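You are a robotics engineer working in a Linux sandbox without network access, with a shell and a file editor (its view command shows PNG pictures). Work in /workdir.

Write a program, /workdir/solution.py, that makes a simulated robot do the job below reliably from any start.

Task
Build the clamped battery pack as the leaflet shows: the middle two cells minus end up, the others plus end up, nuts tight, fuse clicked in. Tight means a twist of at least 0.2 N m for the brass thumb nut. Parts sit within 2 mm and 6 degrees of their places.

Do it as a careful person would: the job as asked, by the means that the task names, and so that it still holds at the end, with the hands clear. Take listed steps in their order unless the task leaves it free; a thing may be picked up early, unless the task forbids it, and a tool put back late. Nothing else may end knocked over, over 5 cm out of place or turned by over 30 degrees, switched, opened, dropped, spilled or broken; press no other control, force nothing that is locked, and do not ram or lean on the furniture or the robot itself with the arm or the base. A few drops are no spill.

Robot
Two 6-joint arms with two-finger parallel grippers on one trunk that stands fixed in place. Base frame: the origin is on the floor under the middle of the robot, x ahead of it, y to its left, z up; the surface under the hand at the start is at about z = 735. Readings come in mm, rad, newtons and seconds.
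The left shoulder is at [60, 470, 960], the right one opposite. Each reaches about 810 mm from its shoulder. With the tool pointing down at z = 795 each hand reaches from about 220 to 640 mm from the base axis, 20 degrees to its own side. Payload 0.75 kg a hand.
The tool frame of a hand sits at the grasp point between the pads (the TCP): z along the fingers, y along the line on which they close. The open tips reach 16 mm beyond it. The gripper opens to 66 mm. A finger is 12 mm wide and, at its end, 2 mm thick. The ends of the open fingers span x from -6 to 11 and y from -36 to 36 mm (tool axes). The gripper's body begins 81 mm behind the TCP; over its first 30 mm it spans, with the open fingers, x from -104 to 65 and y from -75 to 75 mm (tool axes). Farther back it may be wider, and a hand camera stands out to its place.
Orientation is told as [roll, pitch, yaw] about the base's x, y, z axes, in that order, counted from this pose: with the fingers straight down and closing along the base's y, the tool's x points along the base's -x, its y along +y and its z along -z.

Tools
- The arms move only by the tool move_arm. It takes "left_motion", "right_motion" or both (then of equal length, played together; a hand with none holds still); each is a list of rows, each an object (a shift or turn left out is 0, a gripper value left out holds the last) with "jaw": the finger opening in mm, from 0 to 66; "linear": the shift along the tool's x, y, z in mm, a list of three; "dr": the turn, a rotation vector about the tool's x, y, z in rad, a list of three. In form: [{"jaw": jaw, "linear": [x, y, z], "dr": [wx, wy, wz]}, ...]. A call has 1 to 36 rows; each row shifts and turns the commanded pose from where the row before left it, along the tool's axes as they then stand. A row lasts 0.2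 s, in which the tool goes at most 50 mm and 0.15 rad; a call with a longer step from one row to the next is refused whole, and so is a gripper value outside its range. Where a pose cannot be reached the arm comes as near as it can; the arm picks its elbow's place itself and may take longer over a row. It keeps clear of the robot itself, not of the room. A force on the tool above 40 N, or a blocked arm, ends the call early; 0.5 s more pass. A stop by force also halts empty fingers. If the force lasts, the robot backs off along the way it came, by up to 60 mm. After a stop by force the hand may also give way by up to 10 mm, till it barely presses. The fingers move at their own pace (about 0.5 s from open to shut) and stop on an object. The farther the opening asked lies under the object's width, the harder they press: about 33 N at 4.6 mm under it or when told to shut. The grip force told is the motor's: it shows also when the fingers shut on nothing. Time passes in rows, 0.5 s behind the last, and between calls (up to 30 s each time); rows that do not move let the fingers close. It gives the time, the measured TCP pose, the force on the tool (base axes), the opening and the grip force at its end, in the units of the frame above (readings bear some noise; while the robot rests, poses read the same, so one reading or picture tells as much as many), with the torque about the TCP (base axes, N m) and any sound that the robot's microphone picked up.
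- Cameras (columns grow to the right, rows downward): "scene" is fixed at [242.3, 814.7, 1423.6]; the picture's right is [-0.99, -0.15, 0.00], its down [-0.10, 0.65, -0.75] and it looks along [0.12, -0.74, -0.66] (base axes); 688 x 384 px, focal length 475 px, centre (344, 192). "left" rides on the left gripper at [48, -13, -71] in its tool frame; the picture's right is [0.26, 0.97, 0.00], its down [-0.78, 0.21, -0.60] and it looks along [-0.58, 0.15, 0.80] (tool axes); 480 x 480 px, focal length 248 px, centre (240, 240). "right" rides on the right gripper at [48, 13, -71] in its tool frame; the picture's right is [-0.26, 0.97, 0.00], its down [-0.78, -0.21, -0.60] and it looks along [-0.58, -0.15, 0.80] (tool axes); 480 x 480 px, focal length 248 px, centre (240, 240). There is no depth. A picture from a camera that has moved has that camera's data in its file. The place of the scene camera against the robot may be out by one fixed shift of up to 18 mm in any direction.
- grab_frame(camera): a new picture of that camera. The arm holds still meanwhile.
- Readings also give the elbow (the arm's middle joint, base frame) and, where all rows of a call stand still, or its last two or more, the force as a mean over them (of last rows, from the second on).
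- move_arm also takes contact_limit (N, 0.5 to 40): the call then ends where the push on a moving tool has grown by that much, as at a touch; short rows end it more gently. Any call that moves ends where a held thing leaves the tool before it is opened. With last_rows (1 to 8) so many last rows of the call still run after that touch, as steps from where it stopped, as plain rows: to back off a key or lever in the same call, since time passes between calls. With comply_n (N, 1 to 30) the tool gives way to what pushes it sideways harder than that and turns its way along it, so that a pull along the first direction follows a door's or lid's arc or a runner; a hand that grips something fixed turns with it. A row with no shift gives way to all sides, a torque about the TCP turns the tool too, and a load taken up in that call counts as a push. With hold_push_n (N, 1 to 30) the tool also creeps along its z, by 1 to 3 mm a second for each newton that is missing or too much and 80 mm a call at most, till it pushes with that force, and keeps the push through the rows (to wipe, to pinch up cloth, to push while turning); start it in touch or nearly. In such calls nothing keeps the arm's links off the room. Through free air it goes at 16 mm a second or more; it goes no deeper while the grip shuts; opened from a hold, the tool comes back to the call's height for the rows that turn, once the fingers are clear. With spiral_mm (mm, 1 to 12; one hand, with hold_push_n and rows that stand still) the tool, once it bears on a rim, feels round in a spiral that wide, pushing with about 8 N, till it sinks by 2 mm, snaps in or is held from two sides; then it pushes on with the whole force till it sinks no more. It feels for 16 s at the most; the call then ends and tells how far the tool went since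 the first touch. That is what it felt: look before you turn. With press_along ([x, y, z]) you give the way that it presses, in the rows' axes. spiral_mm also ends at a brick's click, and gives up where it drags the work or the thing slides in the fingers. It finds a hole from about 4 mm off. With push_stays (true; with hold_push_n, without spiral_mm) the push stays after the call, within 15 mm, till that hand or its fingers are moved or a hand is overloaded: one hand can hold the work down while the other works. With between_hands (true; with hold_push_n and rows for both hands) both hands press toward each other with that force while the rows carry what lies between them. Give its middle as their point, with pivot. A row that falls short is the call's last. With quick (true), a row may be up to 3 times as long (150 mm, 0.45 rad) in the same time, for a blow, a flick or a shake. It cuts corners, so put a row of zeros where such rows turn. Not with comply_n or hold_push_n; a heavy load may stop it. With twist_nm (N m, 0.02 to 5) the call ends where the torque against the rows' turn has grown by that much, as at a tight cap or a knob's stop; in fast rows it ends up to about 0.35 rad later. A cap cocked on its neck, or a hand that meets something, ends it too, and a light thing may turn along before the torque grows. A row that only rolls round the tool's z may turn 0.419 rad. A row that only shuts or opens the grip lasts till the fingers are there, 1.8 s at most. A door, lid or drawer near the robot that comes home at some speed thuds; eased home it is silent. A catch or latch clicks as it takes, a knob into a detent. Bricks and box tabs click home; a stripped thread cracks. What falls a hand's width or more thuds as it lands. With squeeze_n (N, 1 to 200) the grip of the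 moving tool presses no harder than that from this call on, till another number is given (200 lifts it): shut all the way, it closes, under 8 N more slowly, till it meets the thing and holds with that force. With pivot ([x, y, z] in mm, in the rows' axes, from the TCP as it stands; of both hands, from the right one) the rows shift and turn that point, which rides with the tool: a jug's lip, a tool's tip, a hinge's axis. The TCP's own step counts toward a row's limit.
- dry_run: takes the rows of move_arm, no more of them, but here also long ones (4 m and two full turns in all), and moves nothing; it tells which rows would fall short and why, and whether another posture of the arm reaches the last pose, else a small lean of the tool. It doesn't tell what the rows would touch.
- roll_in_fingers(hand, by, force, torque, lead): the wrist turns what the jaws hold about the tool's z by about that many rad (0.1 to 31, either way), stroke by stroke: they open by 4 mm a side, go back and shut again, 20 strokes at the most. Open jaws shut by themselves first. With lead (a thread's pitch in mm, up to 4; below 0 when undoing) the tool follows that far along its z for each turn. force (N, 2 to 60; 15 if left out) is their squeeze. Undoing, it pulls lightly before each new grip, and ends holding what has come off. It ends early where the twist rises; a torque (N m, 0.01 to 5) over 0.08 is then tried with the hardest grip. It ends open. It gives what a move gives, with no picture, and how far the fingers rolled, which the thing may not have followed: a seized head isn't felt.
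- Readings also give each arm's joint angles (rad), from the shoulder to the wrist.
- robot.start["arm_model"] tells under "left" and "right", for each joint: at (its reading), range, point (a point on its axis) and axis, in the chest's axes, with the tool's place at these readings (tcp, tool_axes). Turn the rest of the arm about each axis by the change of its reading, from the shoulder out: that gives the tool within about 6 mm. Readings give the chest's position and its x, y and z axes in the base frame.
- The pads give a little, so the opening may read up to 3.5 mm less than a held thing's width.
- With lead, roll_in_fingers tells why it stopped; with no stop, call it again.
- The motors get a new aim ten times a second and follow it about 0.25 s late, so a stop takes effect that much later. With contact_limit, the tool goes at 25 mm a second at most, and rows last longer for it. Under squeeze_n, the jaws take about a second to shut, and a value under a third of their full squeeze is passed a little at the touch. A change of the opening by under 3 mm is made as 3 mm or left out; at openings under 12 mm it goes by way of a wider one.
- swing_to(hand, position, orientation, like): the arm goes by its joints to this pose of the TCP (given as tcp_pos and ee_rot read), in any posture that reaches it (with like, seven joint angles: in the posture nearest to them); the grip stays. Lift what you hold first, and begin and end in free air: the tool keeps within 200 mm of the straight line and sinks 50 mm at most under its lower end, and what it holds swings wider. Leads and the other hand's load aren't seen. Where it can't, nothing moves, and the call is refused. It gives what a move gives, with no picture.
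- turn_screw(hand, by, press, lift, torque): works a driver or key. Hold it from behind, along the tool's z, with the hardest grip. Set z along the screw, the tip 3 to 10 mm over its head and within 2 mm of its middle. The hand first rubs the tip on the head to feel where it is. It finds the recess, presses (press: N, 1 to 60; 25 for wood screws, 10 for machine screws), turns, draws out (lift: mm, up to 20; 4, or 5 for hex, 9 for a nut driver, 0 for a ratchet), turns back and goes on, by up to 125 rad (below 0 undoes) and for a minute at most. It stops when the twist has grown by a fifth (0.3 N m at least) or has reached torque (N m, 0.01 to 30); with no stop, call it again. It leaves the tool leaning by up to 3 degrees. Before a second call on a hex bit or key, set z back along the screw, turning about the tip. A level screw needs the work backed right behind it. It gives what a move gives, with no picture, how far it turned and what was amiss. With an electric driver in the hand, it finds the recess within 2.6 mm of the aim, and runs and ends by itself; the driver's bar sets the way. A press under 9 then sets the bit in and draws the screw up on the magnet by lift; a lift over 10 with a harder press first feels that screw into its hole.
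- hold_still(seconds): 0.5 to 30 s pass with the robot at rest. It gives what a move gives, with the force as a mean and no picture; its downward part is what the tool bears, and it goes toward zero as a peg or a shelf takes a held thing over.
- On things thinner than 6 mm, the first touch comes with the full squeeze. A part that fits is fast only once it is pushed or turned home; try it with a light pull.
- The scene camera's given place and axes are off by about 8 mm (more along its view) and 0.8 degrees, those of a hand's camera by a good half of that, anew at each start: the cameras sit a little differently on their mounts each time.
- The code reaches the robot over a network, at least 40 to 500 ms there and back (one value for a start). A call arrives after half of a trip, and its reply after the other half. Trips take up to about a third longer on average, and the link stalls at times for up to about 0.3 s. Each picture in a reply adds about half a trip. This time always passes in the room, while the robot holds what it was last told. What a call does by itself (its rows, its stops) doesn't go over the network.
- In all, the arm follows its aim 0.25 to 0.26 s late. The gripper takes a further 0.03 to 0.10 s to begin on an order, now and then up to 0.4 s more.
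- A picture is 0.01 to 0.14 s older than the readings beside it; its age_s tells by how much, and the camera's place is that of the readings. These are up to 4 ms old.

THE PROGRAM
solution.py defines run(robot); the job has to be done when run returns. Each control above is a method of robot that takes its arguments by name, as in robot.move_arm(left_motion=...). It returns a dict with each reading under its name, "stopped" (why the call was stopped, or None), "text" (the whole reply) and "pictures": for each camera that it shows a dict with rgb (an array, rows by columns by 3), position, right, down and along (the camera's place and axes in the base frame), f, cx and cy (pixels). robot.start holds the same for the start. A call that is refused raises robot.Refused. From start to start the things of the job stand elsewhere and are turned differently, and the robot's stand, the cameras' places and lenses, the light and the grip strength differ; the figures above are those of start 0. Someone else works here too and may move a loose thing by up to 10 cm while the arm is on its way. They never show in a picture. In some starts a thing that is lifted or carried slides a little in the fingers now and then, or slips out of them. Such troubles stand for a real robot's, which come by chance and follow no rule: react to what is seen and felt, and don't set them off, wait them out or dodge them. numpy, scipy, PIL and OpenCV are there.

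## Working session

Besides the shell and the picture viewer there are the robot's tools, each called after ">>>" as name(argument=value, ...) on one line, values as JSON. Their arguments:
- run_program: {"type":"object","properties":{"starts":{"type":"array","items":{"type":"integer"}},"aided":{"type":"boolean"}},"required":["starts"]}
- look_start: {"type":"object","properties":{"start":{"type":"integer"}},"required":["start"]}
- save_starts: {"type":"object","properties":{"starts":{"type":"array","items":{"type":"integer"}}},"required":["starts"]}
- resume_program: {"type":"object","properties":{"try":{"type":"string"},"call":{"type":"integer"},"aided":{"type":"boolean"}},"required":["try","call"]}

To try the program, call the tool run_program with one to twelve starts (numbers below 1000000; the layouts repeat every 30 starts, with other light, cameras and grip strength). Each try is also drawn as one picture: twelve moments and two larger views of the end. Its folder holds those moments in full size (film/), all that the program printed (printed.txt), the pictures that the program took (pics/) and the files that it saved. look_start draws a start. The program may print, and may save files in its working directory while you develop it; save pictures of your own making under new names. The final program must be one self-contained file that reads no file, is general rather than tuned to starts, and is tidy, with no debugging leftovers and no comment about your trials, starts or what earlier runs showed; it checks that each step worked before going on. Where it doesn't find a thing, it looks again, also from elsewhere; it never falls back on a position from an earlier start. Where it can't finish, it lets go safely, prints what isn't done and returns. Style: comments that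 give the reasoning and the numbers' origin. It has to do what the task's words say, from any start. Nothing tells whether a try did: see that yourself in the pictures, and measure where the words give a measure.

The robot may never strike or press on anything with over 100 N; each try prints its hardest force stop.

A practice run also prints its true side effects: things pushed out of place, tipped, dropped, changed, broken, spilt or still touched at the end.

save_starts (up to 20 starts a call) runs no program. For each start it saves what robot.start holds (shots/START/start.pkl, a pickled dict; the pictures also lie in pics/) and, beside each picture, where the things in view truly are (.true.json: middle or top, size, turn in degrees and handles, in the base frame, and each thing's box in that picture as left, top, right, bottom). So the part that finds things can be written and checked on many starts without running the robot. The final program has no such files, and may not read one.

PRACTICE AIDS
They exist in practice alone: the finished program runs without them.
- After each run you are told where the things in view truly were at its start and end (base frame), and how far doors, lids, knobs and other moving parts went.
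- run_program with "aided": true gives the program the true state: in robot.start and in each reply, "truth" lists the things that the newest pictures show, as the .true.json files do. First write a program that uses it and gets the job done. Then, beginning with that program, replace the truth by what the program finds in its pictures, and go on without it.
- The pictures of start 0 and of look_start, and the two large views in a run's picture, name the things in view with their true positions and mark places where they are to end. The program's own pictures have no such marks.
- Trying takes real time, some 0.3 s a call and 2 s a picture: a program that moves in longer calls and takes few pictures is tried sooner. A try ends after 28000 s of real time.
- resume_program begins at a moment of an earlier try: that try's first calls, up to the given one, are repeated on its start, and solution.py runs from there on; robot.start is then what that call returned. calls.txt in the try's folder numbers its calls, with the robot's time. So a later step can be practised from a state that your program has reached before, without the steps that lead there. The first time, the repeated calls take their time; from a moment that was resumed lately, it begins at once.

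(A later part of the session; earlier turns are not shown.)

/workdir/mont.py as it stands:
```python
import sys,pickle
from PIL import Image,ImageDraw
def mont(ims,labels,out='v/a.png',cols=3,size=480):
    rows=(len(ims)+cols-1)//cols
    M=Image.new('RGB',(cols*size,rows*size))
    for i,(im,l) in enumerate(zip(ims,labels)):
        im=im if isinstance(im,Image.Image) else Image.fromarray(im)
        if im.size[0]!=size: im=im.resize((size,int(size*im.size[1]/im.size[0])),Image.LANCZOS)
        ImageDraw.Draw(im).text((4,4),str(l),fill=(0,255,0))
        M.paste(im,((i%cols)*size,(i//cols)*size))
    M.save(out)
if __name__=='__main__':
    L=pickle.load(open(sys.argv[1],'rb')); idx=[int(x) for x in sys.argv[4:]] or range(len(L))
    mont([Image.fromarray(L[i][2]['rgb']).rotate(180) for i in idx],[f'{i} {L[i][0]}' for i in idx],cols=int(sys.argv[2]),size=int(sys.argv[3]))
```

>>> run_program(starts=[185,186,187,188,189,190,191,192,193,194])

```text
start 185: the program ran to its end; ended at 1668 s after 873 calls; force stops 0; side effects: none; picture: runs/046_start185/film.png
truly, at the start (base frame, mm): pack base middle [297.0, 8.0, 786.0], turned 103.0 degrees; narrow copper plate middle [304.0, 308.0, 749.0], turned -94.0 degrees; wide copper plate middle [301.0, 258.0, 749.0], turned -94.0 degrees; wide copper plate middle [296.0, 190.0, 749.0], turned -94.0 degrees; narrow copper plate middle [293.0, 136.0, 749.0], turned -94.0 degrees; lower cell frame middle [486.0, 13.0, 741.0], turned -83.0 degrees; pack cell middle [347.0, -127.0, 771.0], turned -86.0 degrees; pack cell middle [392.0, -165.0, 771.0], turned -86.0 degrees; pack cell middle [353.0, -210.0, 771.0], turned -86.0 degrees; pack cell middle [389.0, -123.0, 771.0], turned -86.0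 degrees; pack cell middle [350.0, -168.0, 771.0], turned -86.0 degrees; pack cell middle [395.0, -207.0, 771.0], turned -86.0 degrees; spacer sleeve middle [647.0, -178.0, 758.0], turned 177.0 degrees; spacer sleeve middle [420.0, -38.0, 758.0], turned -74.0 degrees; upper cell frame middle [448.0, 220.0, 740.0], turned -72.0 degrees; terminal plate middle [600.0, 54.0, 744.0], turned 63.0 degrees
truly, at the end (base frame, mm): pack base middle [348.0, 2.0, 786.0], turned 45.0 degrees; lower cell frame middle [347.0, 2.0, 755.0], turned -135.0 degrees; pack cell middle [338.0, -24.0, 781.0], turned -108.0 degrees; pack cell middle [372.0, 10.0, 781.0], turned -108.0 degrees; pack cell middle [356.0, -7.0, 781.0], turned -108.0 degrees; spacer sleeve middle [312.0, -33.0, 784.0], turned 116.0 degrees; upper cell frame middle [347.0, 2.0, 811.0], turned 45.0 degrees; terminal plate middle [347.0, 2.0, 827.0], turned 45.0 degrees; brass thumb nut middle [312.0, -34.0, 833.0], turned -179.0 degrees; brass thumb nut middle [383.0, 37.0, 833.0], turned -41.0 degrees; yellow fuse middle [347.0, 2.0, 843.0], turned -136.0 degrees; cell block middle [372.0, -166.0, 746.0], turned -85.0 degrees; plate rest middle [298.0, 218.0, 741.0], turned -4.0 degrees; fuse stand middle [505.0, -255.0, 742.0], turned -90.0 degrees; swab tube middle [365.0, 375.0, 773.0], turned -90.0 degrees; copper penlight middle [535.0, -390.0, 745.0], turned -87.0 degrees
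Trouble: the left arm stopped in row 28 (left hand): the held thing left the tool; the commanded pose is now the measured one.
The pack is built, its nuts are tight and the fuse is in.

start 186: the program ran to its end; ended at 1759 s after 994 calls; force stops 0; side effects: none; picture: runs/046_start186/film.png
truly, at the start (base frame, mm): pack base middle [332.0, 85.0, 786.0], turned 20.0 degrees; narrow copper plate middle [336.0, 442.0, 749.0], turned -99.0 degrees; wide copper plate middle [329.0, 392.0, 749.0], turned -99.0 degrees; wide copper plate middle [318.0, 325.0, 749.0], turned -99.0 degrees; narrow copper plate middle [310.0, 272.0, 749.0], turned -99.0 degrees; lower cell frame middle [501.0, 166.0, 741.0], turned 90.0 degrees; pack cell middle [328.0, -16.0, 771.0], turned -95.0 degrees; pack cell middle [366.0, -61.0, 771.0], turned -95.0 degrees; pack cell middle [320.0, -99.0, 771.0], turned -95.0 degrees; pack cell middle [370.0, -19.0, 771.0], turned -95.0 degrees; pack cell middle [324.0, -57.0, 771.0], turned -95.0 degrees; pack cell middle [362.0, -103.0, 771.0], turned -95.0 degrees; spacer sleeve middle [450.0, 275.0, 758.0], turned 145.0 degrees; spacer sleeve middle [620.0, 297.0, 758.0], turned -126.0 degrees; upper cell frame middle [420.0, 374.0, 740.0], turned -89.0 degrees; terminal plate middle [574.0, 195.0, 744.0], turned -91.0 degrees
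truly, at the end (base frame, mm): pack base middle [297.0, 93.0, 786.0], turned -92.0 degrees; lower cell frame middle [296.0, 92.0, 755.0], turned 88.0 degrees; pack cell middle [285.0, 116.0, 781.0], turned -112.0 degrees; spacer sleeve middle [299.0, 142.0, 784.0], turned 77.0 degrees; spacer sleeve middle [295.0, 42.0, 784.0], turned 102.0 degrees; upper cell frame middle [296.0, 92.0, 811.0], turned -93.0 degrees; terminal plate middle [297.0, 92.0, 827.0], turned -93.0 degrees; brass thumb nut middle [295.0, 43.0, 833.0], turned 51.0 degrees; brass thumb nut middle [299.0, 142.0, 833.0], turned -148.0 degrees; yellow fuse middle [297.0, 92.0, 843.0], turned -92.0 degrees; cell block middle [346.0, -60.0, 746.0], turned -95.0 degrees; plate rest middle [323.0, 353.0, 741.0], turned -9.0 degrees; fuse stand middle [625.0, -84.0, 742.0], turned -105.0 degrees; blue shipping box left front ear middle [354.0, -339.0, 736.0], turned to -0.0 degrees (shut 90.0, open 0.0); swab tube middle [365.0, 525.0, 773.0], turned -90.0 degrees; blue shipping box left side middle [441.0, -339.0, 736.0], turned to 0.0 degrees (shut 90.0, open 0.0)
truly, parts that move: blue shipping box left front ear turns from 90 (shut) to 0 (open) degrees: -0 at the start, -0 to -0 on the way, -0 at the end; blue shipping box left side turns from 90 (shut) to 0 (open) degrees: 0 at the start, 0 to 0 on the way, 0 at the end
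The pack is built, its nuts are tight and the fuse is in.

start 187: the program ran to its end; ended at 1529 s after 846 calls; force stops 0; side effects: none; picture: runs/046_start187/film.png
truly, at the start (base frame, mm): pack base middle [331.0, 158.0, 786.0], turned -177.0 degrees; narrow copper plate middle [315.0, 514.0, 749.0], turned -102.0 degrees; wide copper plate middle [305.0, 465.0, 749.0], turned -102.0 degrees; wide copper plate middle [291.0, 399.0, 749.0], turned -102.0 degrees; narrow copper plate middle [280.0, 346.0, 749.0], turned -102.0 degrees; lower cell frame middle [409.0, 381.0, 741.0], turned 106.0 degrees; pack cell middle [294.0, 41.0, 771.0], turned -62.0 degrees; pack cell middle [351.0, 24.0, 771.0], turned -62.0 degrees; pack cell middle [333.0, -33.0, 771.0], turned -62.0 degrees; pack cell middle [331.0, 61.0, 771.0], turned -62.0 degrees; pack cell middle [314.0, 4.0, 771.0], turned -62.0 degrees; pack cell middle [370.0, -13.0, 771.0], turned -62.0 degrees; spacer sleeve middle [429.0, 247.0, 758.0], turned 100.0 degrees; upper cell frame middle [520.0, 412.0, 740.0], turned -68.0 degrees; terminal plate middle [519.0, 236.0, 744.0], turned -141.0 degrees; brass thumb nut middle [518.0, 42.0, 742.0], turned 20.0 degrees
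truly, at the end (base frame, mm): pack base middle [415.0, 120.0, 786.0], turned 90.0 degrees; lower cell frame middle [415.0, 119.0, 755.0], turned -90.0 degrees; pack cell middle [403.0, 119.0, 781.0], turned -125.0 degrees; spacer sleeve middle [414.0, 169.0, 784.0], turned -154.0 degrees; upper cell frame middle [415.0, 119.0, 811.0], turned 90.0 degrees; terminal plate middle [415.0, 120.0, 827.0], turned 90.0 degrees; brass thumb nut middle [415.0, 70.0, 833.0], turned 85.0 degrees; brass thumb nut middle [414.0, 170.0, 833.0], turned -47.0 degrees; yellow fuse middle [451.0, -6.0, 756.0], turned -112.0 degrees; swab tube middle [365.0, 575.0, 773.0], turned -90.0 degrees; plate rest middle [297.0, 426.0, 741.0], turned -12.0 degrees; blue shipping box right front ear middle [354.0, -521.0, 736.0], turned to -0.0 degrees (shut 90.0, open 0.0); blue shipping box front wall middle [356.0, -405.0, 736.0], turned to -0.0 degrees (shut 90.0, open 0.0); blue shipping box wall top middle [328.0, -405.0, 736.0], turned to -0.0 degrees (shut 90.0, open 0.0); blue shipping box inner wall middle [301.0, -405.0, 736.0], turned to -0.0 degrees (shut 90.0, open 0.0); blue shipping box right side middle [441.0, -521.0, 736.0], turned to 0.0 degrees (shut 90.0, open 0.0)
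truly, parts that move: blue shipping box right front ear turns from 90 (shut) to 0 (open) degrees: -0 at the start, -0 to -0 on the way, -0 at the end; blue shipping box front wall turns from 90 (shut) to 0 (open) degrees: -0 at the start, -0 to -0 on the way, -0 at the end; blue shipping box wall top turns from 90 (shut) to 0 (open) degrees: -0 at the start, -0 to -0 on the way, -0 at the end; blue shipping box inner wall turns from 90 (shut) to 0 (open) degrees: -0 at the start, -0 to -0 on the way, -0 at the end; blue shipping box right side turns from 90 (shut) to 0 (open) degrees: 0 at the start, 0 to 0 on the way, 0 at the end
Trouble: the right arm was stopped on its way.
Trouble: the right arm was stopped on its way.
Trouble: the right arm was stopped on its way.
Trouble: the right arm was stopped on its way.
Stopped: the nuts could not be tightened.
Stopped: the right arm was stopped on its way.
Not done: fuse; making sure of tight nuts

start 188: the program ran to its end; ended at 1548 s after 780 calls; force stops 0; side effects: none; picture: runs/046_start188/film.png
truly, at the start (base frame, mm): pack base middle [335.0, 66.0, 786.0], turned -166.0 degrees; narrow copper plate middle [287.0, 363.0, 749.0], turned -94.0 degrees; wide copper plate middle [284.0, 314.0, 749.0], turned -94.0 degrees; wide copper plate middle [280.0, 246.0, 749.0], turned -94.0 degrees; narrow copper plate middle [276.0, 192.0, 749.0], turned -94.0 degrees; lower cell frame middle [372.0, 223.0, 741.0], turned -97.0 degrees; pack cell middle [298.0, -85.0, 771.0], turned -80.0 degrees; pack cell middle [346.0, -119.0, 771.0], turned -80.0 degrees; pack cell middle [312.0, -167.0, 771.0], turned -80.0 degrees; pack cell middle [339.0, -77.0, 771.0], turned -80.0 degrees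; pack cell middle [305.0, -126.0, 771.0], turned -80.0 degrees; pack cell middle [354.0, -160.0, 771.0], turned -80.0 degrees; spacer sleeve middle [620.0, -169.0, 758.0], turned -135.0 degrees; spacer sleeve middle [463.0, 152.0, 758.0], turned -24.0 degrees; upper cell frame middle [498.0, 286.0, 740.0], turned -119.0 degrees; terminal plate middle [507.0, 49.0, 744.0], turned 169.0 degrees
truly, at the end (base frame, mm): pack base middle [293.0, 24.0, 786.0], turned 90.0 degrees; lower cell frame middle [293.0, 23.0, 755.0], turned -91.0 degrees; pack cell middle [280.0, 24.0, 781.0], turned 8.0 degrees; pack cell middle [280.0, 0.0, 781.0], turned 19.0 degrees; pack cell middle [281.0, 48.0, 781.0], turned -81.0 degrees; spacer sleeve middle [292.0, -26.0, 784.0], turned -68.0 degrees; upper cell frame middle [292.0, 24.0, 811.0], turned 89.0 degrees; terminal plate middle [292.0, 24.0, 827.0], turned 90.0 degrees; brass thumb nut middle [293.0, 74.0, 832.0], turned -174.0 degrees; brass thumb nut middle [292.0, -26.0, 833.0], turned 6.0 degrees; yellow fuse middle [292.0, 25.0, 843.0], turned -91.0 degrees; cell block middle [326.0, -122.0, 746.0], turned -80.0 degrees; plate rest middle [281.0, 274.0, 741.0], turned -4.0 degrees; copper penlight middle [535.0, -340.0, 745.0], turned -87.0 degrees; swab tube middle [365.0, 425.0, 773.0], turned -90.0 degrees; blue shipping box left front ear middle [354.0, -439.0, 736.0], turned to -0.0 degrees (shut 90.0, open 0.0)
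truly, parts that move: blue shipping box left front ear turns from 90 (shut) to 0 (open) degrees: -0 at the start, -0 to -0 on the way, -0 at the end
The pack is built, its nuts are tight and the fuse is in.

start 189: the program ran to its end; ended at 1525 s after 822 calls; force stops 0; side effects: none; picture: runs/046_start189/film.png
truly, at the start (base frame, mm): pack base middle [464.0, -21.0, 786.0], turned -93.0 degrees; narrow copper plate middle [301.0, 294.0, 749.0], turned -87.0 degrees; wide copper plate middle [303.0, 244.0, 749.0], turned -87.0 degrees; wide copper plate middle [307.0, 176.0, 749.0], turned -87.0 degrees; narrow copper plate middle [310.0, 122.0, 749.0], turned -87.0 degrees; lower cell frame middle [419.0, 174.0, 741.0], turned -94.0 degrees; pack cell middle [297.0, -112.0, 771.0], turned -98.0 degrees; pack cell middle [333.0, -160.0, 771.0], turned -98.0 degrees; pack cell middle [285.0, -196.0, 771.0], turned -98.0 degrees; pack cell middle [339.0, -119.0, 771.0], turned -98.0 degrees; pack cell middle [291.0, -154.0, 771.0], turned -98.0 degrees; pack cell middle [327.0, -202.0, 771.0], turned -98.0 degrees; spacer sleeve middle [507.0, -220.0, 758.0], turned -56.0 degrees; spacer sleeve middle [362.0, -9.0, 758.0], turned 159.0 degrees; upper cell frame middle [503.0, 234.0, 740.0], turned -97.0 degrees; terminal plate middle [581.0, 69.0, 744.0], turned -15.0 degrees
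truly, at the end (base frame, mm): pack base middle [302.0, 12.0, 786.0], turned -91.0 degrees; lower cell frame middle [303.0, 12.0, 755.0], turned -91.0 degrees; spacer sleeve middle [303.0, 62.0, 784.0], turned -79.0 degrees; upper cell frame middle [303.0, 12.0, 811.0], turned -91.0 degrees; terminal plate middle [303.0, 12.0, 827.0], turned -91.0 degrees; brass thumb nut middle [301.0, -38.0, 833.0], turned -3.0 degrees; brass thumb nut middle [303.0, 62.0, 833.0], turned 146.0 degrees; yellow fuse middle [303.0, 12.0, 843.0], turned -90.0 degrees; cell block middle [312.0, -157.0, 746.0], turned -98.0 degrees; plate rest middle [305.0, 204.0, 741.0], turned 3.0 degrees; copper penlight middle [535.0, -390.0, 745.0], turned -87.0 degrees; fuse stand middle [614.0, -211.0, 742.0], turned -84.0 degrees; swab tube middle [365.0, 375.0, 773.0], turned -90.0 degrees; blue shipping box left front ear middle [354.0, -489.0, 736.0], turned to -0.0 degrees (shut 90.0, open 0.0); blue shipping box left side middle [441.0, -489.0, 736.0], turned to 0.0 degrees (shut 90.0, open 0.0); blue shipping box left back ear middle [527.0, -490.0, 736.0], turned to 0.0 degrees (shut 90.0, open 0.0)
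truly, parts that move: blue shipping box left front ear turns from 90 (shut) to 0 (open) degrees: -0 at the start, -0 to -0 on the way, -0 at the end; blue shipping box left side turns from 90 (shut) to 0 (open) degrees: 0 at the start, 0 to 0 on the way, 0 at the end; blue shipping box left back ear turns from 90 (shut) to 0 (open) degrees: 0 at the start, 0 to 0 on the way, 0 at the end
The pack is built, its nuts are tight and the fuse is in.

start 190: the program ran to its end; ended at 1691 s after 888 calls; force stops 0; side effects: none; picture: runs/046_start190/film.png
truly, at the start (base frame, mm): pack base middle [429.0, -85.0, 786.0], turned 4.0 degrees; narrow copper plate middle [373.0, 288.0, 749.0], turned -109.0 degrees; wide copper plate middle [357.0, 241.0, 749.0], turned -109.0 degrees; wide copper plate middle [334.0, 177.0, 749.0], turned -109.0 degrees; narrow copper plate middle [316.0, 126.0, 749.0], turned -109.0 degrees; lower cell frame middle [371.0, 17.0, 741.0], turned 159.0 degrees; pack cell middle [353.0, -161.0, 771.0], turned -89.0 degrees; pack cell middle [396.0, -202.0, 771.0], turned -89.0 degrees; pack cell middle [355.0, -245.0, 771.0], turned -89.0 degrees; pack cell middle [395.0, -160.0, 771.0], turned -89.0 degrees; pack cell middle [354.0, -203.0, 771.0], turned -89.0 degrees; pack cell middle [397.0, -244.0, 771.0], turned -89.0 degrees; spacer sleeve middle [607.0, -124.0, 758.0], turned 35.0 degrees; spacer sleeve middle [537.0, -145.0, 758.0], turned -88.0 degrees; upper cell frame middle [492.0, 221.0, 740.0], turned -88.0 degrees; terminal plate middle [598.0, 256.0, 744.0], turned 92.0 degrees
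truly, at the end (base frame, mm): pack base middle [295.0, -56.0, 786.0], turned 96.0 degrees; lower cell frame middle [295.0, -55.0, 755.0], turned 96.0 degrees; spacer sleeve middle [300.0, -106.0, 784.0], turned -16.0 degrees; upper cell frame middle [295.0, -56.0, 811.0], turned 96.0 degrees; terminal plate middle [294.0, -56.0, 827.0], turned 95.0 degrees; brass thumb nut middle [290.0, -6.0, 833.0], turned -100.0 degrees; brass thumb nut middle [300.0, -105.0, 833.0], turned -164.0 degrees; yellow fuse middle [294.0, -56.0, 843.0], turned -85.0 degrees; plate rest middle [344.0, 203.0, 741.0], turned -20.0 degrees; cell block middle [375.0, -202.0, 746.0], turned -89.0 degrees; swab tube middle [365.0, 375.0, 773.0], turned -90.0 degrees; colour filter middle [297.0, 410.0, 751.0], turned -90.0 degrees; lens spray middle [365.0, 440.0, 779.0], turned -90.0 degrees; grease pot middle [297.0, 480.0, 753.0], turned -90.0 degrees; fuse stand middle [581.0, -249.0, 742.0], turned -82.0 degrees; dust blower middle [365.0, 510.0, 779.0], turned -90.0 degrees
The pack is built, its nuts are tight and the fuse is in.

start 191: the program ran to its end; ended at 1638 s after 757 calls; force stops 0; side effects: none; picture: runs/046_start191/film.png
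truly, at the start (base frame, mm): pack base middle [402.0, 33.0, 786.0], turned -179.0 degrees; narrow copper plate middle [309.0, 361.0, 749.0], turned -90.0 degrees; wide copper plate middle [309.0, 311.0, 749.0], turned -90.0 degrees; wide copper plate middle [308.0, 243.0, 749.0], turned -90.0 degrees; narrow copper plate middle [308.0, 189.0, 749.0], turned -90.0 degrees; lower cell frame middle [404.0, 337.0, 741.0], turned 85.0 degrees; pack cell middle [285.0, -44.0, 771.0], turned -94.0 degrees; pack cell middle [324.0, -89.0, 771.0], turned -94.0 degrees; pack cell middle [280.0, -128.0, 771.0], turned -94.0 degrees; pack cell middle [327.0, -47.0, 771.0], turned -94.0 degrees; pack cell middle [282.0, -86.0, 771.0], turned -94.0 degrees; pack cell middle [322.0, -131.0, 771.0], turned -94.0 degrees; spacer sleeve middle [530.0, 222.0, 758.0], turned 34.0 degrees; spacer sleeve middle [354.0, 126.0, 758.0], turned -29.0 degrees; upper cell frame middle [507.0, 338.0, 740.0], turned -109.0 degrees; terminal plate middle [556.0, 101.0, 744.0], turned -23.0 degrees
truly, at the end (base frame, mm): pack base middle [304.0, 70.0, 786.0], turned 90.0 degrees; lower cell frame middle [304.0, 71.0, 755.0], turned 90.0 degrees; pack cell middle [316.0, 46.0, 781.0], turned -91.0 degrees; pack cell middle [292.0, 95.0, 781.0], turned 17.0 degrees; pack cell middle [292.0, 70.0, 781.0], turned -12.0 degrees; pack cell middle [316.0, 70.0, 781.0], turned -76.0 degrees; pack cell middle [316.0, 95.0, 781.0], turned -133.0 degrees; spacer sleeve middle [304.0, 21.0, 784.0], turned -33.0 degrees; spacer sleeve middle [304.0, 120.0, 784.0], turned 52.0 degrees; upper cell frame middle [304.0, 71.0, 811.0], turned 90.0 degrees; terminal plate middle [304.0, 70.0, 827.0],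 turned 90.0 degrees; brass thumb nut middle [304.0, 20.0, 839.0], turned 3.0 degrees; brass thumb nut middle [494.0, 34.0, 742.0], turned 109.0 degrees; yellow fuse middle [495.0, -60.0, 756.0], turned -97.0 degrees; cell block middle [303.0, -88.0, 746.0], turned -94.0 degrees; plate rest middle [313.0, 267.0, 741.0], turned 0.0 degrees
Trouble: the left arm stopped in row 19 (left hand): the held thing left the tool; the commanded pose is now the measured one.
Trouble: the right arm stopped in row 12 (right hand): the held thing left the tool; the commanded pose is now the measured one.
Trouble: no hand can take the nut.
Stopped: the nut could not be built in.
Not done: nut; fuse; making sure of tight nuts

start 192: the program ran to its end; ended at 1535 s after 876 calls; force stops 0; side effects: none; picture: runs/046_start192/film.png
truly, at the start (base frame, mm): pack base middle [279.0, 22.0, 786.0], turned -88.0 degrees; narrow copper plate middle [322.0, 309.0, 749.0], turned -97.0 degrees; wide copper plate middle [316.0, 259.0, 749.0], turned -97.0 degrees; wide copper plate middle [308.0, 192.0, 749.0], turned -97.0 degrees; narrow copper plate middle [301.0, 138.0, 749.0], turned -97.0 degrees; lower cell frame middle [428.0, 199.0, 741.0], turned -80.0 degrees; pack cell middle [430.0, -78.0, 771.0], turned -117.0 degrees; pack cell middle [449.0, -135.0, 771.0], turned -117.0 degrees; pack cell middle [393.0, -153.0, 771.0], turned -117.0 degrees; pack cell middle [468.0, -97.0, 771.0], turned -117.0 degrees; pack cell middle [412.0, -116.0, 771.0], turned -117.0 degrees; pack cell middle [430.0, -172.0, 771.0], turned -117.0 degrees; spacer sleeve middle [448.0, -7.0, 758.0], turned 10.0 degrees; spacer sleeve middle [337.0, -77.0, 758.0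], turned -15.0 degrees; upper cell frame middle [556.0, 226.0, 740.0], turned -106.0 degrees; terminal plate middle [494.0, 66.0, 744.0], turned -2.0 degrees
truly, at the end (base frame, mm): pack base middle [278.0, 24.0, 786.0], turned -90.0 degrees; lower cell frame middle [278.0, 25.0, 755.0], turned -90.0 degrees; pack cell middle [266.0, 49.0, 781.0], turned -94.0 degrees; pack cell middle [266.0, 1.0, 781.0], turned -23.0 degrees; pack cell middle [266.0, 25.0, 781.0], turned -117.0 degrees; spacer sleeve middle [278.0, -25.0, 784.0], turned 9.0 degrees; upper cell frame middle [278.0, 25.0, 811.0], turned -90.0 degrees; terminal plate middle [279.0, 24.0, 827.0], turned -90.0 degrees; brass thumb nut middle [278.0, -26.0, 833.0], turned -80.0 degrees; brass thumb nut middle [278.0, 74.0, 833.0], turned -168.0 degrees; yellow fuse middle [279.0, 24.0, 843.0], turned -90.0 degrees; cell block middle [430.0, -125.0, 746.0], turned -117.0 degrees; plate rest middle [311.0, 219.0, 741.0], turned -7.0 degrees; fuse stand middle [505.0, -255.0, 742.0], turned -90.0 degrees; swab tube middle [365.0, 375.0, 773.0], turned -90.0 degrees; copper penlight middle [535.0, -390.0, 745.0], turned -87.0 degrees
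Trouble: the left arm stopped in row 5 (left hand): the held thing left the tool; the commanded pose is now the measured one.
Trouble: the left arm stopped in row 10 (left hand): the held thing left the tool; the commanded pose is now the measured one.
Trouble: the left arm stopped in row 10 (left hand): the held thing left the tool; the commanded pose is now the measured one.
The pack is built, its nuts are tight and the fuse is in.

start 193: the program ran to its end; ended at 2014 s after 1017 calls; force stops 0; side effects: none; picture: runs/046_start193/film.png
truly, at the start (base frame, mm): pack base middle [278.0, -37.0, 786.0], turned 96.0 degrees; narrow copper plate middle [347.0, 435.0, 749.0], turned -102.0 degrees; wide copper plate middle [337.0, 386.0, 749.0], turned -102.0 degrees; wide copper plate middle [323.0, 320.0, 749.0], turned -102.0 degrees; narrow copper plate middle [312.0, 267.0, 749.0], turned -102.0 degrees; lower cell frame middle [323.0, 134.0, 741.0], turned 161.0 degrees; pack cell middle [365.0, -10.0, 771.0], turned -80.0 degrees; pack cell middle [414.0, -44.0, 771.0], turned -80.0 degrees; pack cell middle [380.0, -92.0, 771.0], turned -80.0 degrees; pack cell middle [407.0, -2.0, 771.0], turned -80.0 degrees; pack cell middle [373.0, -51.0, 771.0], turned -80.0 degrees; pack cell middle [422.0, -85.0, 771.0], turned -80.0 degrees; spacer sleeve middle [610.0, 367.0, 758.0], turned 153.0 degrees; spacer sleeve middle [430.0, 125.0, 758.0], turned 33.0 degrees; upper cell frame middle [467.0, 408.0, 740.0], turned -94.0 degrees; terminal plate middle [524.0, 184.0, 744.0], turned 51.0 degrees
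truly, at the end (base frame, mm): pack base middle [286.0, -29.0, 786.0], turned 96.0 degrees; lower cell frame middle [286.0, -29.0, 755.0], turned -84.0 degrees; pack cell middle [295.0, -4.0, 781.0], turned -66.0 degrees; pack cell middle [272.0, -7.0, 781.0], turned -81.0 degrees; spacer sleeve middle [281.0, 20.0, 784.0], turned 44.0 degrees; upper cell frame middle [286.0, -30.0, 811.0], turned 96.0 degrees; terminal plate middle [286.0, -30.0, 827.0], turned 96.0 degrees; brass thumb nut middle [281.0, 21.0, 833.0], turned -75.0 degrees; brass thumb nut middle [291.0, -79.0, 833.0], turned -65.0 degrees; yellow fuse middle [286.0, -29.0, 843.0], turned -84.0 degrees; cell block middle [394.0, -47.0, 746.0], turned -79.0 degrees; fuse stand middle [505.0, -105.0, 742.0], turned -90.0 degrees; plate rest middle [328.0, 348.0, 741.0], turned -12.0 degrees; copper penlight middle [535.0, -240.0, 745.0], turned -87.0 degrees; blue shipping box left front ear middle [354.0, -339.0, 736.0], turned to -0.0 degrees (shut 90.0, open 0.0); blue shipping box left side middle [441.0, -339.0, 736.0], turned to 0.0 degrees (shut 90.0, open 0.0)
truly, parts that move: blue shipping box left front ear turns from 90 (shut) to 0 (open) degrees: -0 at the start, -0 to -0 on the way, -0 at the end; blue shipping box left side turns from 90 (shut) to 0 (open) degrees: 0 at the start, 0 to 0 on the way, 0 at the end
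Trouble: the left arm stopped in row 10 (left hand): the held thing left the tool; the commanded pose is now the measured one.
Trouble: no hand can take the wide plate.
Trouble: the left arm stopped in row 14 (left hand): the held thing left the tool; the commanded pose is now the measured one.
The pack is built, its nuts are tight and the fuse is in.

start 194: the program ran to its end; ended at 1643 s after 903 calls; force stops 0; side effects: none; picture: runs/046_start194/film.png
truly, at the start (base frame, mm): pack base middle [531.0, -1.0, 786.0], turned -103.0 degrees; narrow copper plate middle [337.0, 311.0, 749.0], turned -102.0 degrees; wide copper plate middle [327.0, 262.0, 749.0], turned -102.0 degrees; wide copper plate middle [313.0, 195.0, 749.0], turned -102.0 degrees; narrow copper plate middle [301.0, 142.0, 749.0], turned -102.0 degrees; lower cell frame middle [617.0, 260.0, 741.0], turned 94.0 degrees; pack cell middle [315.0, -128.0, 771.0], turned -93.0 degrees; pack cell middle [355.0, -172.0, 771.0], turned -93.0 degrees; pack cell middle [311.0, -212.0, 771.0], turned -93.0 degrees; pack cell middle [357.0, -130.0, 771.0], turned -93.0 degrees; pack cell middle [313.0, -170.0, 771.0], turned -93.0 degrees; pack cell middle [353.0, -214.0, 771.0], turned -93.0 degrees; spacer sleeve middle [423.0, 187.0, 758.0], turned 30.0 degrees; spacer sleeve middle [592.0, -243.0, 758.0], turned -100.0 degrees; upper cell frame middle [533.0, 189.0, 740.0], turned -82.0 degrees; terminal plate middle [383.0, 14.0, 744.0], turned 37.0 degrees
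truly, at the end (base frame, mm): pack base middle [300.0, -1.0, 786.0], turned -94.0 degrees; lower cell frame middle [300.0, -1.0, 755.0], turned 86.0 degrees; spacer sleeve middle [297.0, -50.0, 784.0], turned 100.0 degrees; upper cell frame middle [300.0, -1.0, 811.0], turned -94.0 degrees; terminal plate middle [300.0, -1.0, 827.0], turned -94.0 degrees; brass thumb nut middle [296.0, -51.0, 832.0], turned 69.0 degrees; brass thumb nut middle [303.0, 49.0, 833.0], turned -107.0 degrees; yellow fuse middle [300.0, -2.0, 843.0], turned -93.0 degrees; plate rest middle [319.0, 223.0, 741.0], turned -12.0 degrees; swab tube middle [365.0, 375.0, 773.0], turned -90.0 degrees; cell block middle [334.0, -171.0, 746.0], turned -93.0 degrees; lens spray middle [365.0, 440.0, 779.0], turned -90.0 degrees; colour filter middle [297.0, 410.0, 751.0], turned -90.0 degrees; grease pot middle [297.0, 480.0, 753.0], turned -90.0 degrees; fuse stand middle [579.0, -159.0, 742.0], turned -124.0 degrees; dust blower middle [365.0, 510.0, 779.0], turned -90.0 degrees
The pack is built, its nuts are tight and the fuse is in.
```

```bash
cd /workdir; tail -60 runs/046_start187/calls.txt | cut -c1-260; ls runs/046_start187/pics | tail -8
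```

```text
786 1393.4 s move_arm
787 1393.6 s grab_frame
788 1395.2 s move_arm
789 1396.5 s move_arm
790 1397.6 s move_arm
791 1398.7 s move_arm
792 1400.6 s move_arm
793 1400.8 s grab_frame
794 1402.3 s move_arm
795 1409.6 s move_arm
796 1410.5 s swing_to
797 1412.0 s move_arm
798 1413.2 s move_arm
799 1414.2 s move_arm
800 1415.2 s swing_to
801 1420.3 s move_arm
802 1420.5 s grab_frame
803 1421.5 s swing_to
804 1429.5 s move_arm
805 1430.3 s move_arm
806 1430.5 s grab_frame
807 1438.8 s move_arm
808 1439.8 s swing_to
809 1441.3 s move_arm
810 1442.3 s move_arm
811 1443.2 s move_arm
812 1444.2 s swing_to
813 1449.3 s move_arm
814 1449.5 s grab_frame
815 1450.6 s swing_to
816 1458.5 s move_arm
817 1459.4 s move_arm
818 1459.6 s grab_frame
819 1468.2 s move_arm
820 1469.1 s swing_to
821 1470.6 s move_arm
822 1471.7 s move_arm
823 1472.6 s move_arm
824 1473.6 s swing_to
825 1478.7 s move_arm
826 1478.9 s grab_frame
827 1479.9 s swing_to
828 1487.8 s move_arm
829 1488.0 s grab_frame
830 1496.7 s move_arm
831 1497.6 s swing_to
832 1499.1 s move_arm
833 1500.2 s move_arm
834 1501.1 s move_arm
835 1502.0 s swing_to
836 1507.2 s move_arm
837 1507.4 s grab_frame
838 1508.4 s swing_to
839 1516.3 s move_arm
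840 1517.2 s move_arm
841 1517.4 s grab_frame
842 1519.3 s swing_to
843 1526.6 s move_arm
844 1527.6 s swing_to
845 1529.1 s move_arm
884_left.json
884_left.png
887_left.json
887_left.png
895_left.json
895_left.png
900_left.json
900_left.png
```

View /workdir/runs/046_start187/film.png

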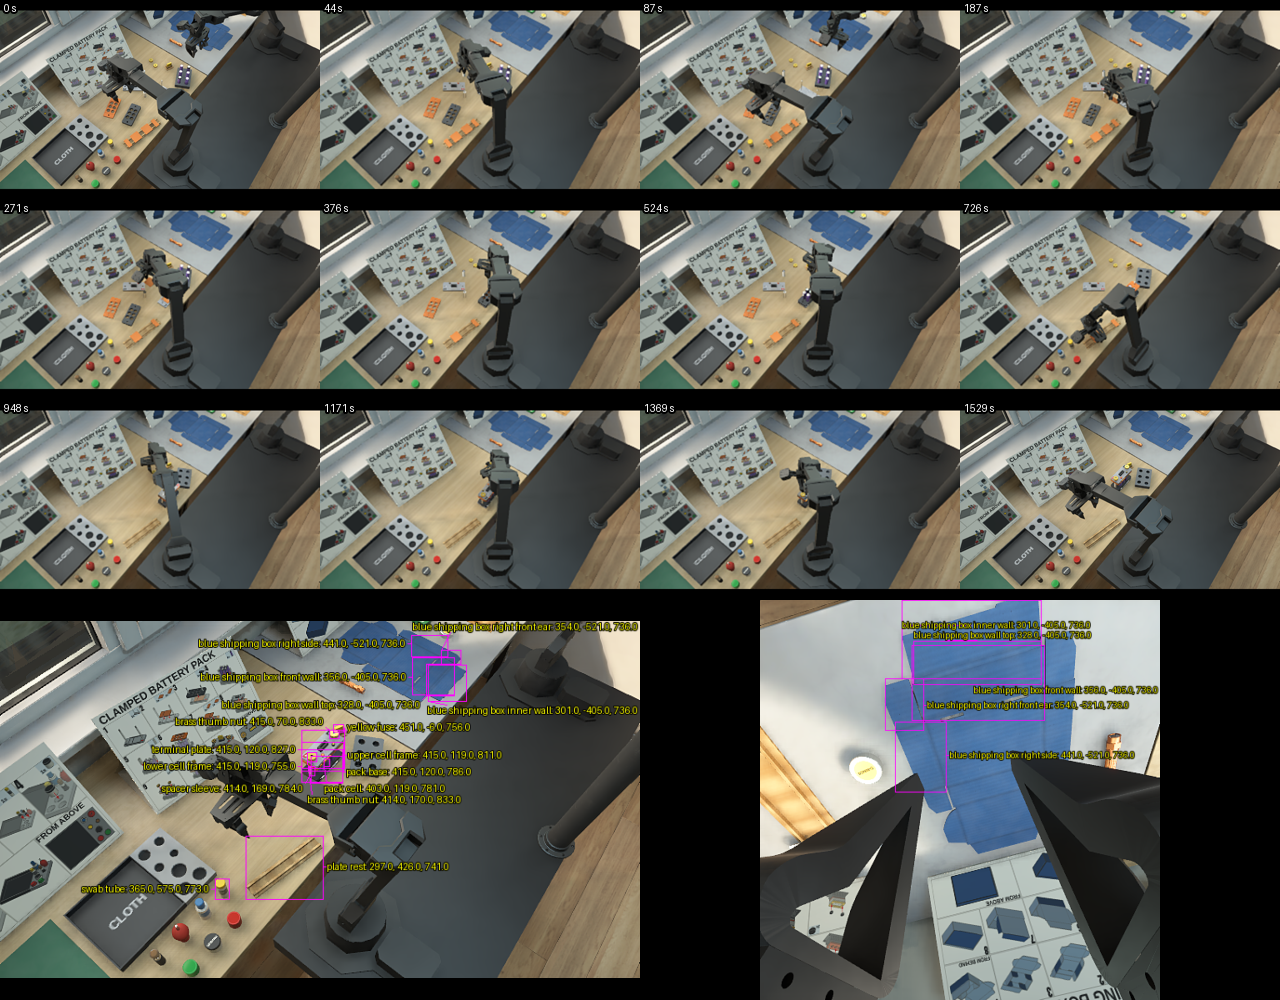

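```bash
cd /workdir && cat src/b_arm.py | sed -n 66,330p
```

```text
def jacobian(function, values, nudge=1e-6):
    middle = function(values)
    return middle, np.array([function(values + e) - middle for e in np.eye(len(values)) * nudge]).T / nudge


def best_step(misfit):
    """The small shift and turn that bring a function of their six numbers nearest to zero."""
    off, slope = jacobian(misfit, np.zeros(6))
    return step(-np.linalg.lstsq(slope, off, rcond=None)[0])


class Trouble(Exception):
    """A step did not go as planned."""


class Lost(Trouble):
    """A part was looked for all over the bench, in vain."""


class Arm:
    """One arm: where its hand truly is, and moves that allow for the joints' friction."""

    def __init__(self, robot, side):
        self.robot, self.side, self.sign = robot, side, 1 if side == 'left' else -1
        self.errors = np.zeros(len(ERROR_SPREAD))
        self.mount = None            # the camera's pose in the hand frame
        self.wood = np.zeros(3)      # the bench's colour in that camera
        self.held = None             # the thing in the fingers
        self.clasp = 0.0             # their opening when they took it
        self.command = None          # the TCP pose last commanded, None where that is not known
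        self.bend = 1                # the wrist is bent down, but up (-1) while the hand holds the pack down
        self.heard = ''              # the sounds since this was last cleared
        self.read(robot.start)
        self.home = self.joints      # where it stood at the start, high over the bench

    def read(self, reply):
        """Take in a reply.  The rounded joint angles are refined with the TCP and elbow readings."""
        get = lambda name: np.array(reply[f'{self.side}_{name}'], float)
        told = get('joint angles')[[0, 1, 3, 4, 5, 6]]
        tcp = tcp_pose(get('tcp_pos'), get('ee_rot'))

        def misfit(joints):
            at, elbow = forward(joints, self.sign)
            off = unstep(inv(tcp) @ at)
            return np.r_[off[:3] / 0.1, (elbow - get('elbow')) / 0.1, off[3:] / 7e-4, (joints - told) / 7e-4]

        off, slope = jacobian(misfit, told)
        self.joints = told - np.linalg.lstsq(slope, off, rcond=None)[0]
        self.jaw, self.force, self.torque = float(get('gripper_width')), get('ft_force'), get('wrist_torque')
        self.text, self.heard = reply['text'], self.heard + str(reply.get('heard') or '')

    def hand_at(self, joints, errors=None):
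        errors = self.errors if errors is None else errors
        tcp = forward(joints + errors[:6], self.sign)[0]
        return pose(errors[6:9]) @ tcp @ pose((*errors[9:11], 0)) @ TCP_TO_HAND

    def camera_at(self, joints, errors):
        return self.hand_at(joints, errors) @ pose(axes=rot(errors[11:])) @ self.mount

    def joints_for(self, hands):
        tcp = pose(-self.errors[6:9]) @ hands @ inv(pose((*self.errors[9:11], 0)) @ TCP_TO_HAND)
        return inverse(tcp, self.sign, self.bend) - self.errors[:6]

    def reaches(self, hands, margin=0.0):
        joints = self.joints_for(hands) * (1, 1, 1, 1, self.bend, 1)
        return ((joints > JOINT_LOW + margin) & (joints < JOINT_HIGH - margin)).all(-1)

    @property
    def hand(self):
        return self.hand_at(self.joints)

    def lag(self, joints, way):
        """How far each joint rests from its command after moving the given way (-1 to 1).

        Measured in free air: a sag under gravity, and a friction band that at
        the shoulder grows with the wrist's distance from it.
        """
        tcp = forward(joints, self.sign)[0]
        out = norm((tcp[:3, 3] - WRIST_TO_TCP * tcp[:3, 2] - shoulder(self.sign))[:2])
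        sag = np.array([0, 0.054 * out - 0.5, 8.5, 0, -0.8, 0])
        band = np.array([2.4, 0.026 * out + 9.5, 9.0, 2.2, 4.5, 3.0])
        return (sag - band * way) / 1000

    def jump(self, joints):
        """Swing to these joint angles, which also makes the commanded pose known."""
        tcp = forward(joints, self.sign)[0]
        place, turn = tcp[:3, 3].round(1), Rotation.from_matrix(tcp[:3, :3] @ POINT_DOWN).as_euler('xyz').round(3)
        try:
            self.read(self.robot.swing_to(hand=self.side, position=place.tolist(), orientation=turn.tolist(),
                                          like=np.insert(joints, 2, 0).tolist()))
            self.command = tcp_pose(place, turn)
        except self.robot.Refused:       # the reading is then the best guess at it
            self.command = forward(self.joints, self.sign)[0]

    def play(self, commands, jaw=None, **options):
        """Command these joint angles row by row.  Tells whether all rows ran."""
        if self.command is None:
            self.jump(self.joints - self.lag(self.joints, 0))      # this leaves the arm where it is
        rows = []
        for tcp in forward(np.array(commands), self.sign)[0]:
            move = unstep(inv(self.command) @ tcp)
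            roll = norm(move[:3]) < 0.2 and norm(move[3:5]) < 3e-4 and abs(move[5]) > 0.1
            count = int(max(norm(move[:3]) / 48, norm(move[3:]) / (0.41 if roll else 0.145))) + 1       # a row's limits
            for left in range(count, 0, -1):
                # The robot takes rows to 0.1 mm and 0.1 mrad; summing just those keeps the command exact.
                move = unstep(inv(self.command) @ tcp) / left
                move = np.r_[move[:3].round(1), move[3:].round(4)] * (np.eye(6)[5] if roll else 1)
                self.command = self.command @ step(move)
                rows.append({'linear': move[:3].tolist(), 'dr': move[3:].tolist()})
        if jaw is not None:
            rows[0]['jaw'] = float(jaw)
        for first in range(0, len(rows), 36):
            reply = self.robot.move_arm(**{f'{self.side}_motion': rows[first:first + 36]}, **options)
            self.read(reply)
            if reply['stopped']:
                self.command = None
                raise Trouble(f'the {self.side} arm {reply["stopped"]}')
            if self.held and not self.holds():
                raise Trouble(f'the {self.held.shape.name} has slipped out of the fingers')
            if 'out of reach' in self.text or 'would meet' in self.text:
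                self.command = None
                return False
        return True

    def holds(self):
        """Whether the fingers, which are told to shut, still stand as far apart as when they took their load."""
        return self.held is not None and self.jaw > self.clasp - 3

    def follow(self, path, **options):
        """Go through these joint angles, each commanded with the lag that its way there brings."""
        path = np.vstack([self.joints, path])
        # Under a milliradian or so a joint does better to stay where it is stuck.
        ways = np.tanh(np.diff(path, axis=0) * min(len(path) - 1, 6) / 1e-3)
        commands = [q - self.lag(q, way) for q, way in zip(path[1:], ways)]
        # A first row takes up most of the friction, or the lighter joints would set off before the shoulder.
        return self.play([path[0] - self.lag(path[0], 0.7 * ways[0])] + commands, **options)

    def straight(self, start, end, pace):
        """Joint angles along a straight move of the hand, by `pace` mm a row."""
        move = unstep(inv(start) @ end)
        count = int(max(norm(move[:3]) / pace, norm(move[3:]) / 0.1)) + 1
        return self.joints_for(np.array([between(start, end, (i + 1) / count) for i in range(count)]))

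    def line(self, hand, pace=10.0, **options):
        return self.follow(self.straight(self.hand, hand, pace), **options)

    def land(self, hand, aside, tall, back=Z * 7, tries=4):
        """Come to rest within `aside` mm of a pose sideways and `tall` mm in height.

        The joints stick about a millimetre off, anew each time, so a poor landing is simply done again.
        """
        aim = hand
        for attempt in range(tries):
            above = pose(back) @ aim
            self.follow(np.vstack([self.straight(self.hand, above, 10), self.straight(above, aim, 4)]))
            off = self.hand[:3, 3] - hand[:3, 3]
            if norm(off[:2]) < aside * (1 + attempt / 8) and abs(off[2]) < tall * (1 + attempt / 8):
                return True
            aim = pose(-np.clip(off, -3, 3) / (attempt + 2)) @ aim       # allow for the mean miss so far
        return False

    def push(self, rest, force, rows=6):
        """Change over to pushing with a force (base axes), where the hand is held up at the joint angles `rest`.

        A command straight ahead would bend the soft arm and drag the work sideways, so each joint gets its own torque.
        """
        give = force @ jacobian(lambda joints: self.hand_at(joints)[:3, 3], rest)[1] / 1000 / STIFFNESS
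        command = rest + give - self.lag(rest, np.tanh(give / 0.005))
        start = rest if self.command is None else inverse(self.command, self.sign, self.bend)
        self.play(np.linspace(start, command, rows + 1)[1:])

    def settle(self):
        """Command each joint to the middle of its friction band, where the jitter of its aim cannot move it."""
        self.push(self.joints, np.zeros(3), 2)

    def roll(self, angle):
        """Roll the wrist alone, clockwise as seen from above, and come to rest."""
        angles = np.r_[np.linspace(0, angle, int(abs(angle) / 0.4) + 2)[1:], angle, angle]
        self.play(inverse(self.command, self.sign) - self.sign * angles[:, None] * np.eye(6)[5])

    def twist(self, angle, push, piece, enough):
        """Push down and roll clockwise by an angle, piece by piece, till `enough` says so of the twist that is read.

        Gives the angle turned.
        """
        rest, jaw, count = self.joints, self.jaw, math.ceil(angle / piece)
        self.push(rest, -Z * push, 3)
        for _ in range(count):
            self.roll(angle / count)
            # Where one pad slips, the hand walks round the other.  Far off the axis, the reading is no true twist.
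            walk = norm(np.diff(forward(np.array([rest, self.joints]), self.sign)[0][:, :3, 3], axis=0))
            if walk > 5.5 or self.jaw < jaw - 1.5 or enough(self.torque[2]):
                break
        turned = self.sign * (rest - self.joints)[5]
        self.settle()       # else the hand would drop as the fingers open
        return turned

    def grip(self, jaw):
        reply = self.robot.move_arm(**{f'{self.side}_motion': [{'jaw': float(jaw)}]})
        self.read(reply)
        if reply['stopped']:
            self.command = None
```

```bash
cd /workdir && awk '$1>=690 && $1<=800{printf "%s:%s:%s ", $1,$2,substr($4,1,4)}' runs/046_start187/calls.txt; echo; ls runs/046_start187/pics | grep png | tail -32 | tr '\n' ' '; echo; cat runs/046_start187/pics/900_left.json | head -c 600; echo; ls runs/046_start187/film; cat sp.py
```

```text
690:1221.7:grab 691:1223.0:move 692:1224.3:move 693:1228.0:move 694:1229.2:move 695:1230.3:move 696:1234.0:move 697:1234.2:grab 698:1235.9:move 699:1237.0:move 700:1238.2:move 701:1241.9:move 702:1243.0:move 703:1243.9:move 704:1246.0:move 705:1254.0:move 706:1256.5:move 707:1257.4:swin 708:1259.1:move 709:1260.4:move 710:1263.3:swin 711:1266.0:move 712:1267.5:move 713:1269.1:move 714:1271.0:move 715:1272.9:move 716:1274.8:move 717:1275.7:swin 718:1283.2:move 719:1283.3:grab 720:1285.7:move 721:1286.8:move 722:1288.0:move 723:1289.3:move 724:1290.6:move 725:1291.9:move 726:1293.2:move 727:1294.5:move 728:1295.8:move 729:1297.1:move 730:1298.6:move 731:1299.9:move 732:1301.2:move 733:1302.5:move 734:1303.8:move 735:1305.2:move 736:1306.4:move 737:1307.7:move 738:1309.0:move 739:1310.3:move 740:1311.6:move 741:1312.9:move 742:1314.2:move 743:1315.3:move 744:1316.4:move 745:1317.9:move 746:1321.0:move 747:1321.2:grab 748:1323.1:move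 749:1324.7:move 750:1326.0:move 751:1327.3:move 752:1328.6:move 753:1329.9:move 754:1331.2:move 755:1332.5:move 756:1333.8:move 757:1334.9:move 758:1336.1:move 759:1337.6:move 760:1339.3:move 761:1339.5:grab 762:1341.4:move 763:1343.0:move 764:1344.1:move 765:1345.4:move 766:1346.7:move 767:1348.0:move 768:1349.2:move 769:1350.6:move 770:1351.9:move 771:1353.0:move 772:1354.0:move 773:1355.0:move 774:1357.1:move 775:1360.2:move 776:1367.7:move 777:1368.7:swin 778:1375.4:move 779:1375.6:grab 780:1378.1:move 781:1379.7:move 782:1379.9:grab 783:1381.9:move 784:1383.0:swin 785:1390.9:move 786:1393.4:move 787:1393.6:grab 788:1395.2:move 789:1396.5:move 790:1397.6:move 791:1398.7:move 792:1400.6:move 793:1400.8:grab 794:1402.3:move 795:1409.6:move 796:1410.5:swin 797:1412.0:move 798:1413.2:move 799:1414.2:move 800:1415.2:swin 
625_left.png 628_left.png 634_left.png 638_left.png 647_left.png 655_left.png 664_left.png 672_left.png 679_left.png 689_left.png 700_left.png 709_left.png 717_left.png 727_left.png 735_left.png 743_left.png 751_left.png 773_left.png 802_left.png 816_left.png 836_left.png 839_left.png 844_left.png 850_left.png 859_left.png 863_left.png 872_left.png 876_left.png 884_left.png 887_left.png 895_left.png 900_left.png 
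{"position": [429.6, 52.8, 995.4], "right": [-0.9308, -0.3653, -0.0154], "down": [-0.3119, 0.7712, 0.5551], "along": [-0.1909, 0.5214, -0.8317], "f": 248.2, "cx": 240.0, "cy": 240.0, "age_s": 0.047}
00_0s.png
01_44s.png
02_87s.png
03_187s.png
04_271s.png
05_376s.png
06_524s.png
07_726s.png
08_948s.png
09_1171s.png
10_1369s.png
11_1529s.png
import sys,glob,os,cv2,numpy as np
from mont import mont
run=sys.argv[1]; a,b=map(int,sys.argv[2].split('-')); stride=int(sys.argv[3]) if len(sys.argv)>3 else 1; cols=int(sys.argv[4]) if len(sys.argv)>4 else 6
out=sys.argv[5] if len(sys.argv)>5 else 'v/a.png'
P=sorted(glob.glob(f'runs/{run}/pics/*.png'),key=lambda p:int(os.path.basename(p).split('_')[0]))
P=[p for p in P if a<=int(os.path.basename(p).split('_')[0])<=b][::stride]
size=1560//cols
mont([cv2.resize(cv2.imread(p)[::-1,::-1,::-1],(size,size),interpolation=cv2.INTER_AREA) for p in P],[os.path.basename(p)[:-4] for p in P],out,cols,size)
print(len(P))
```

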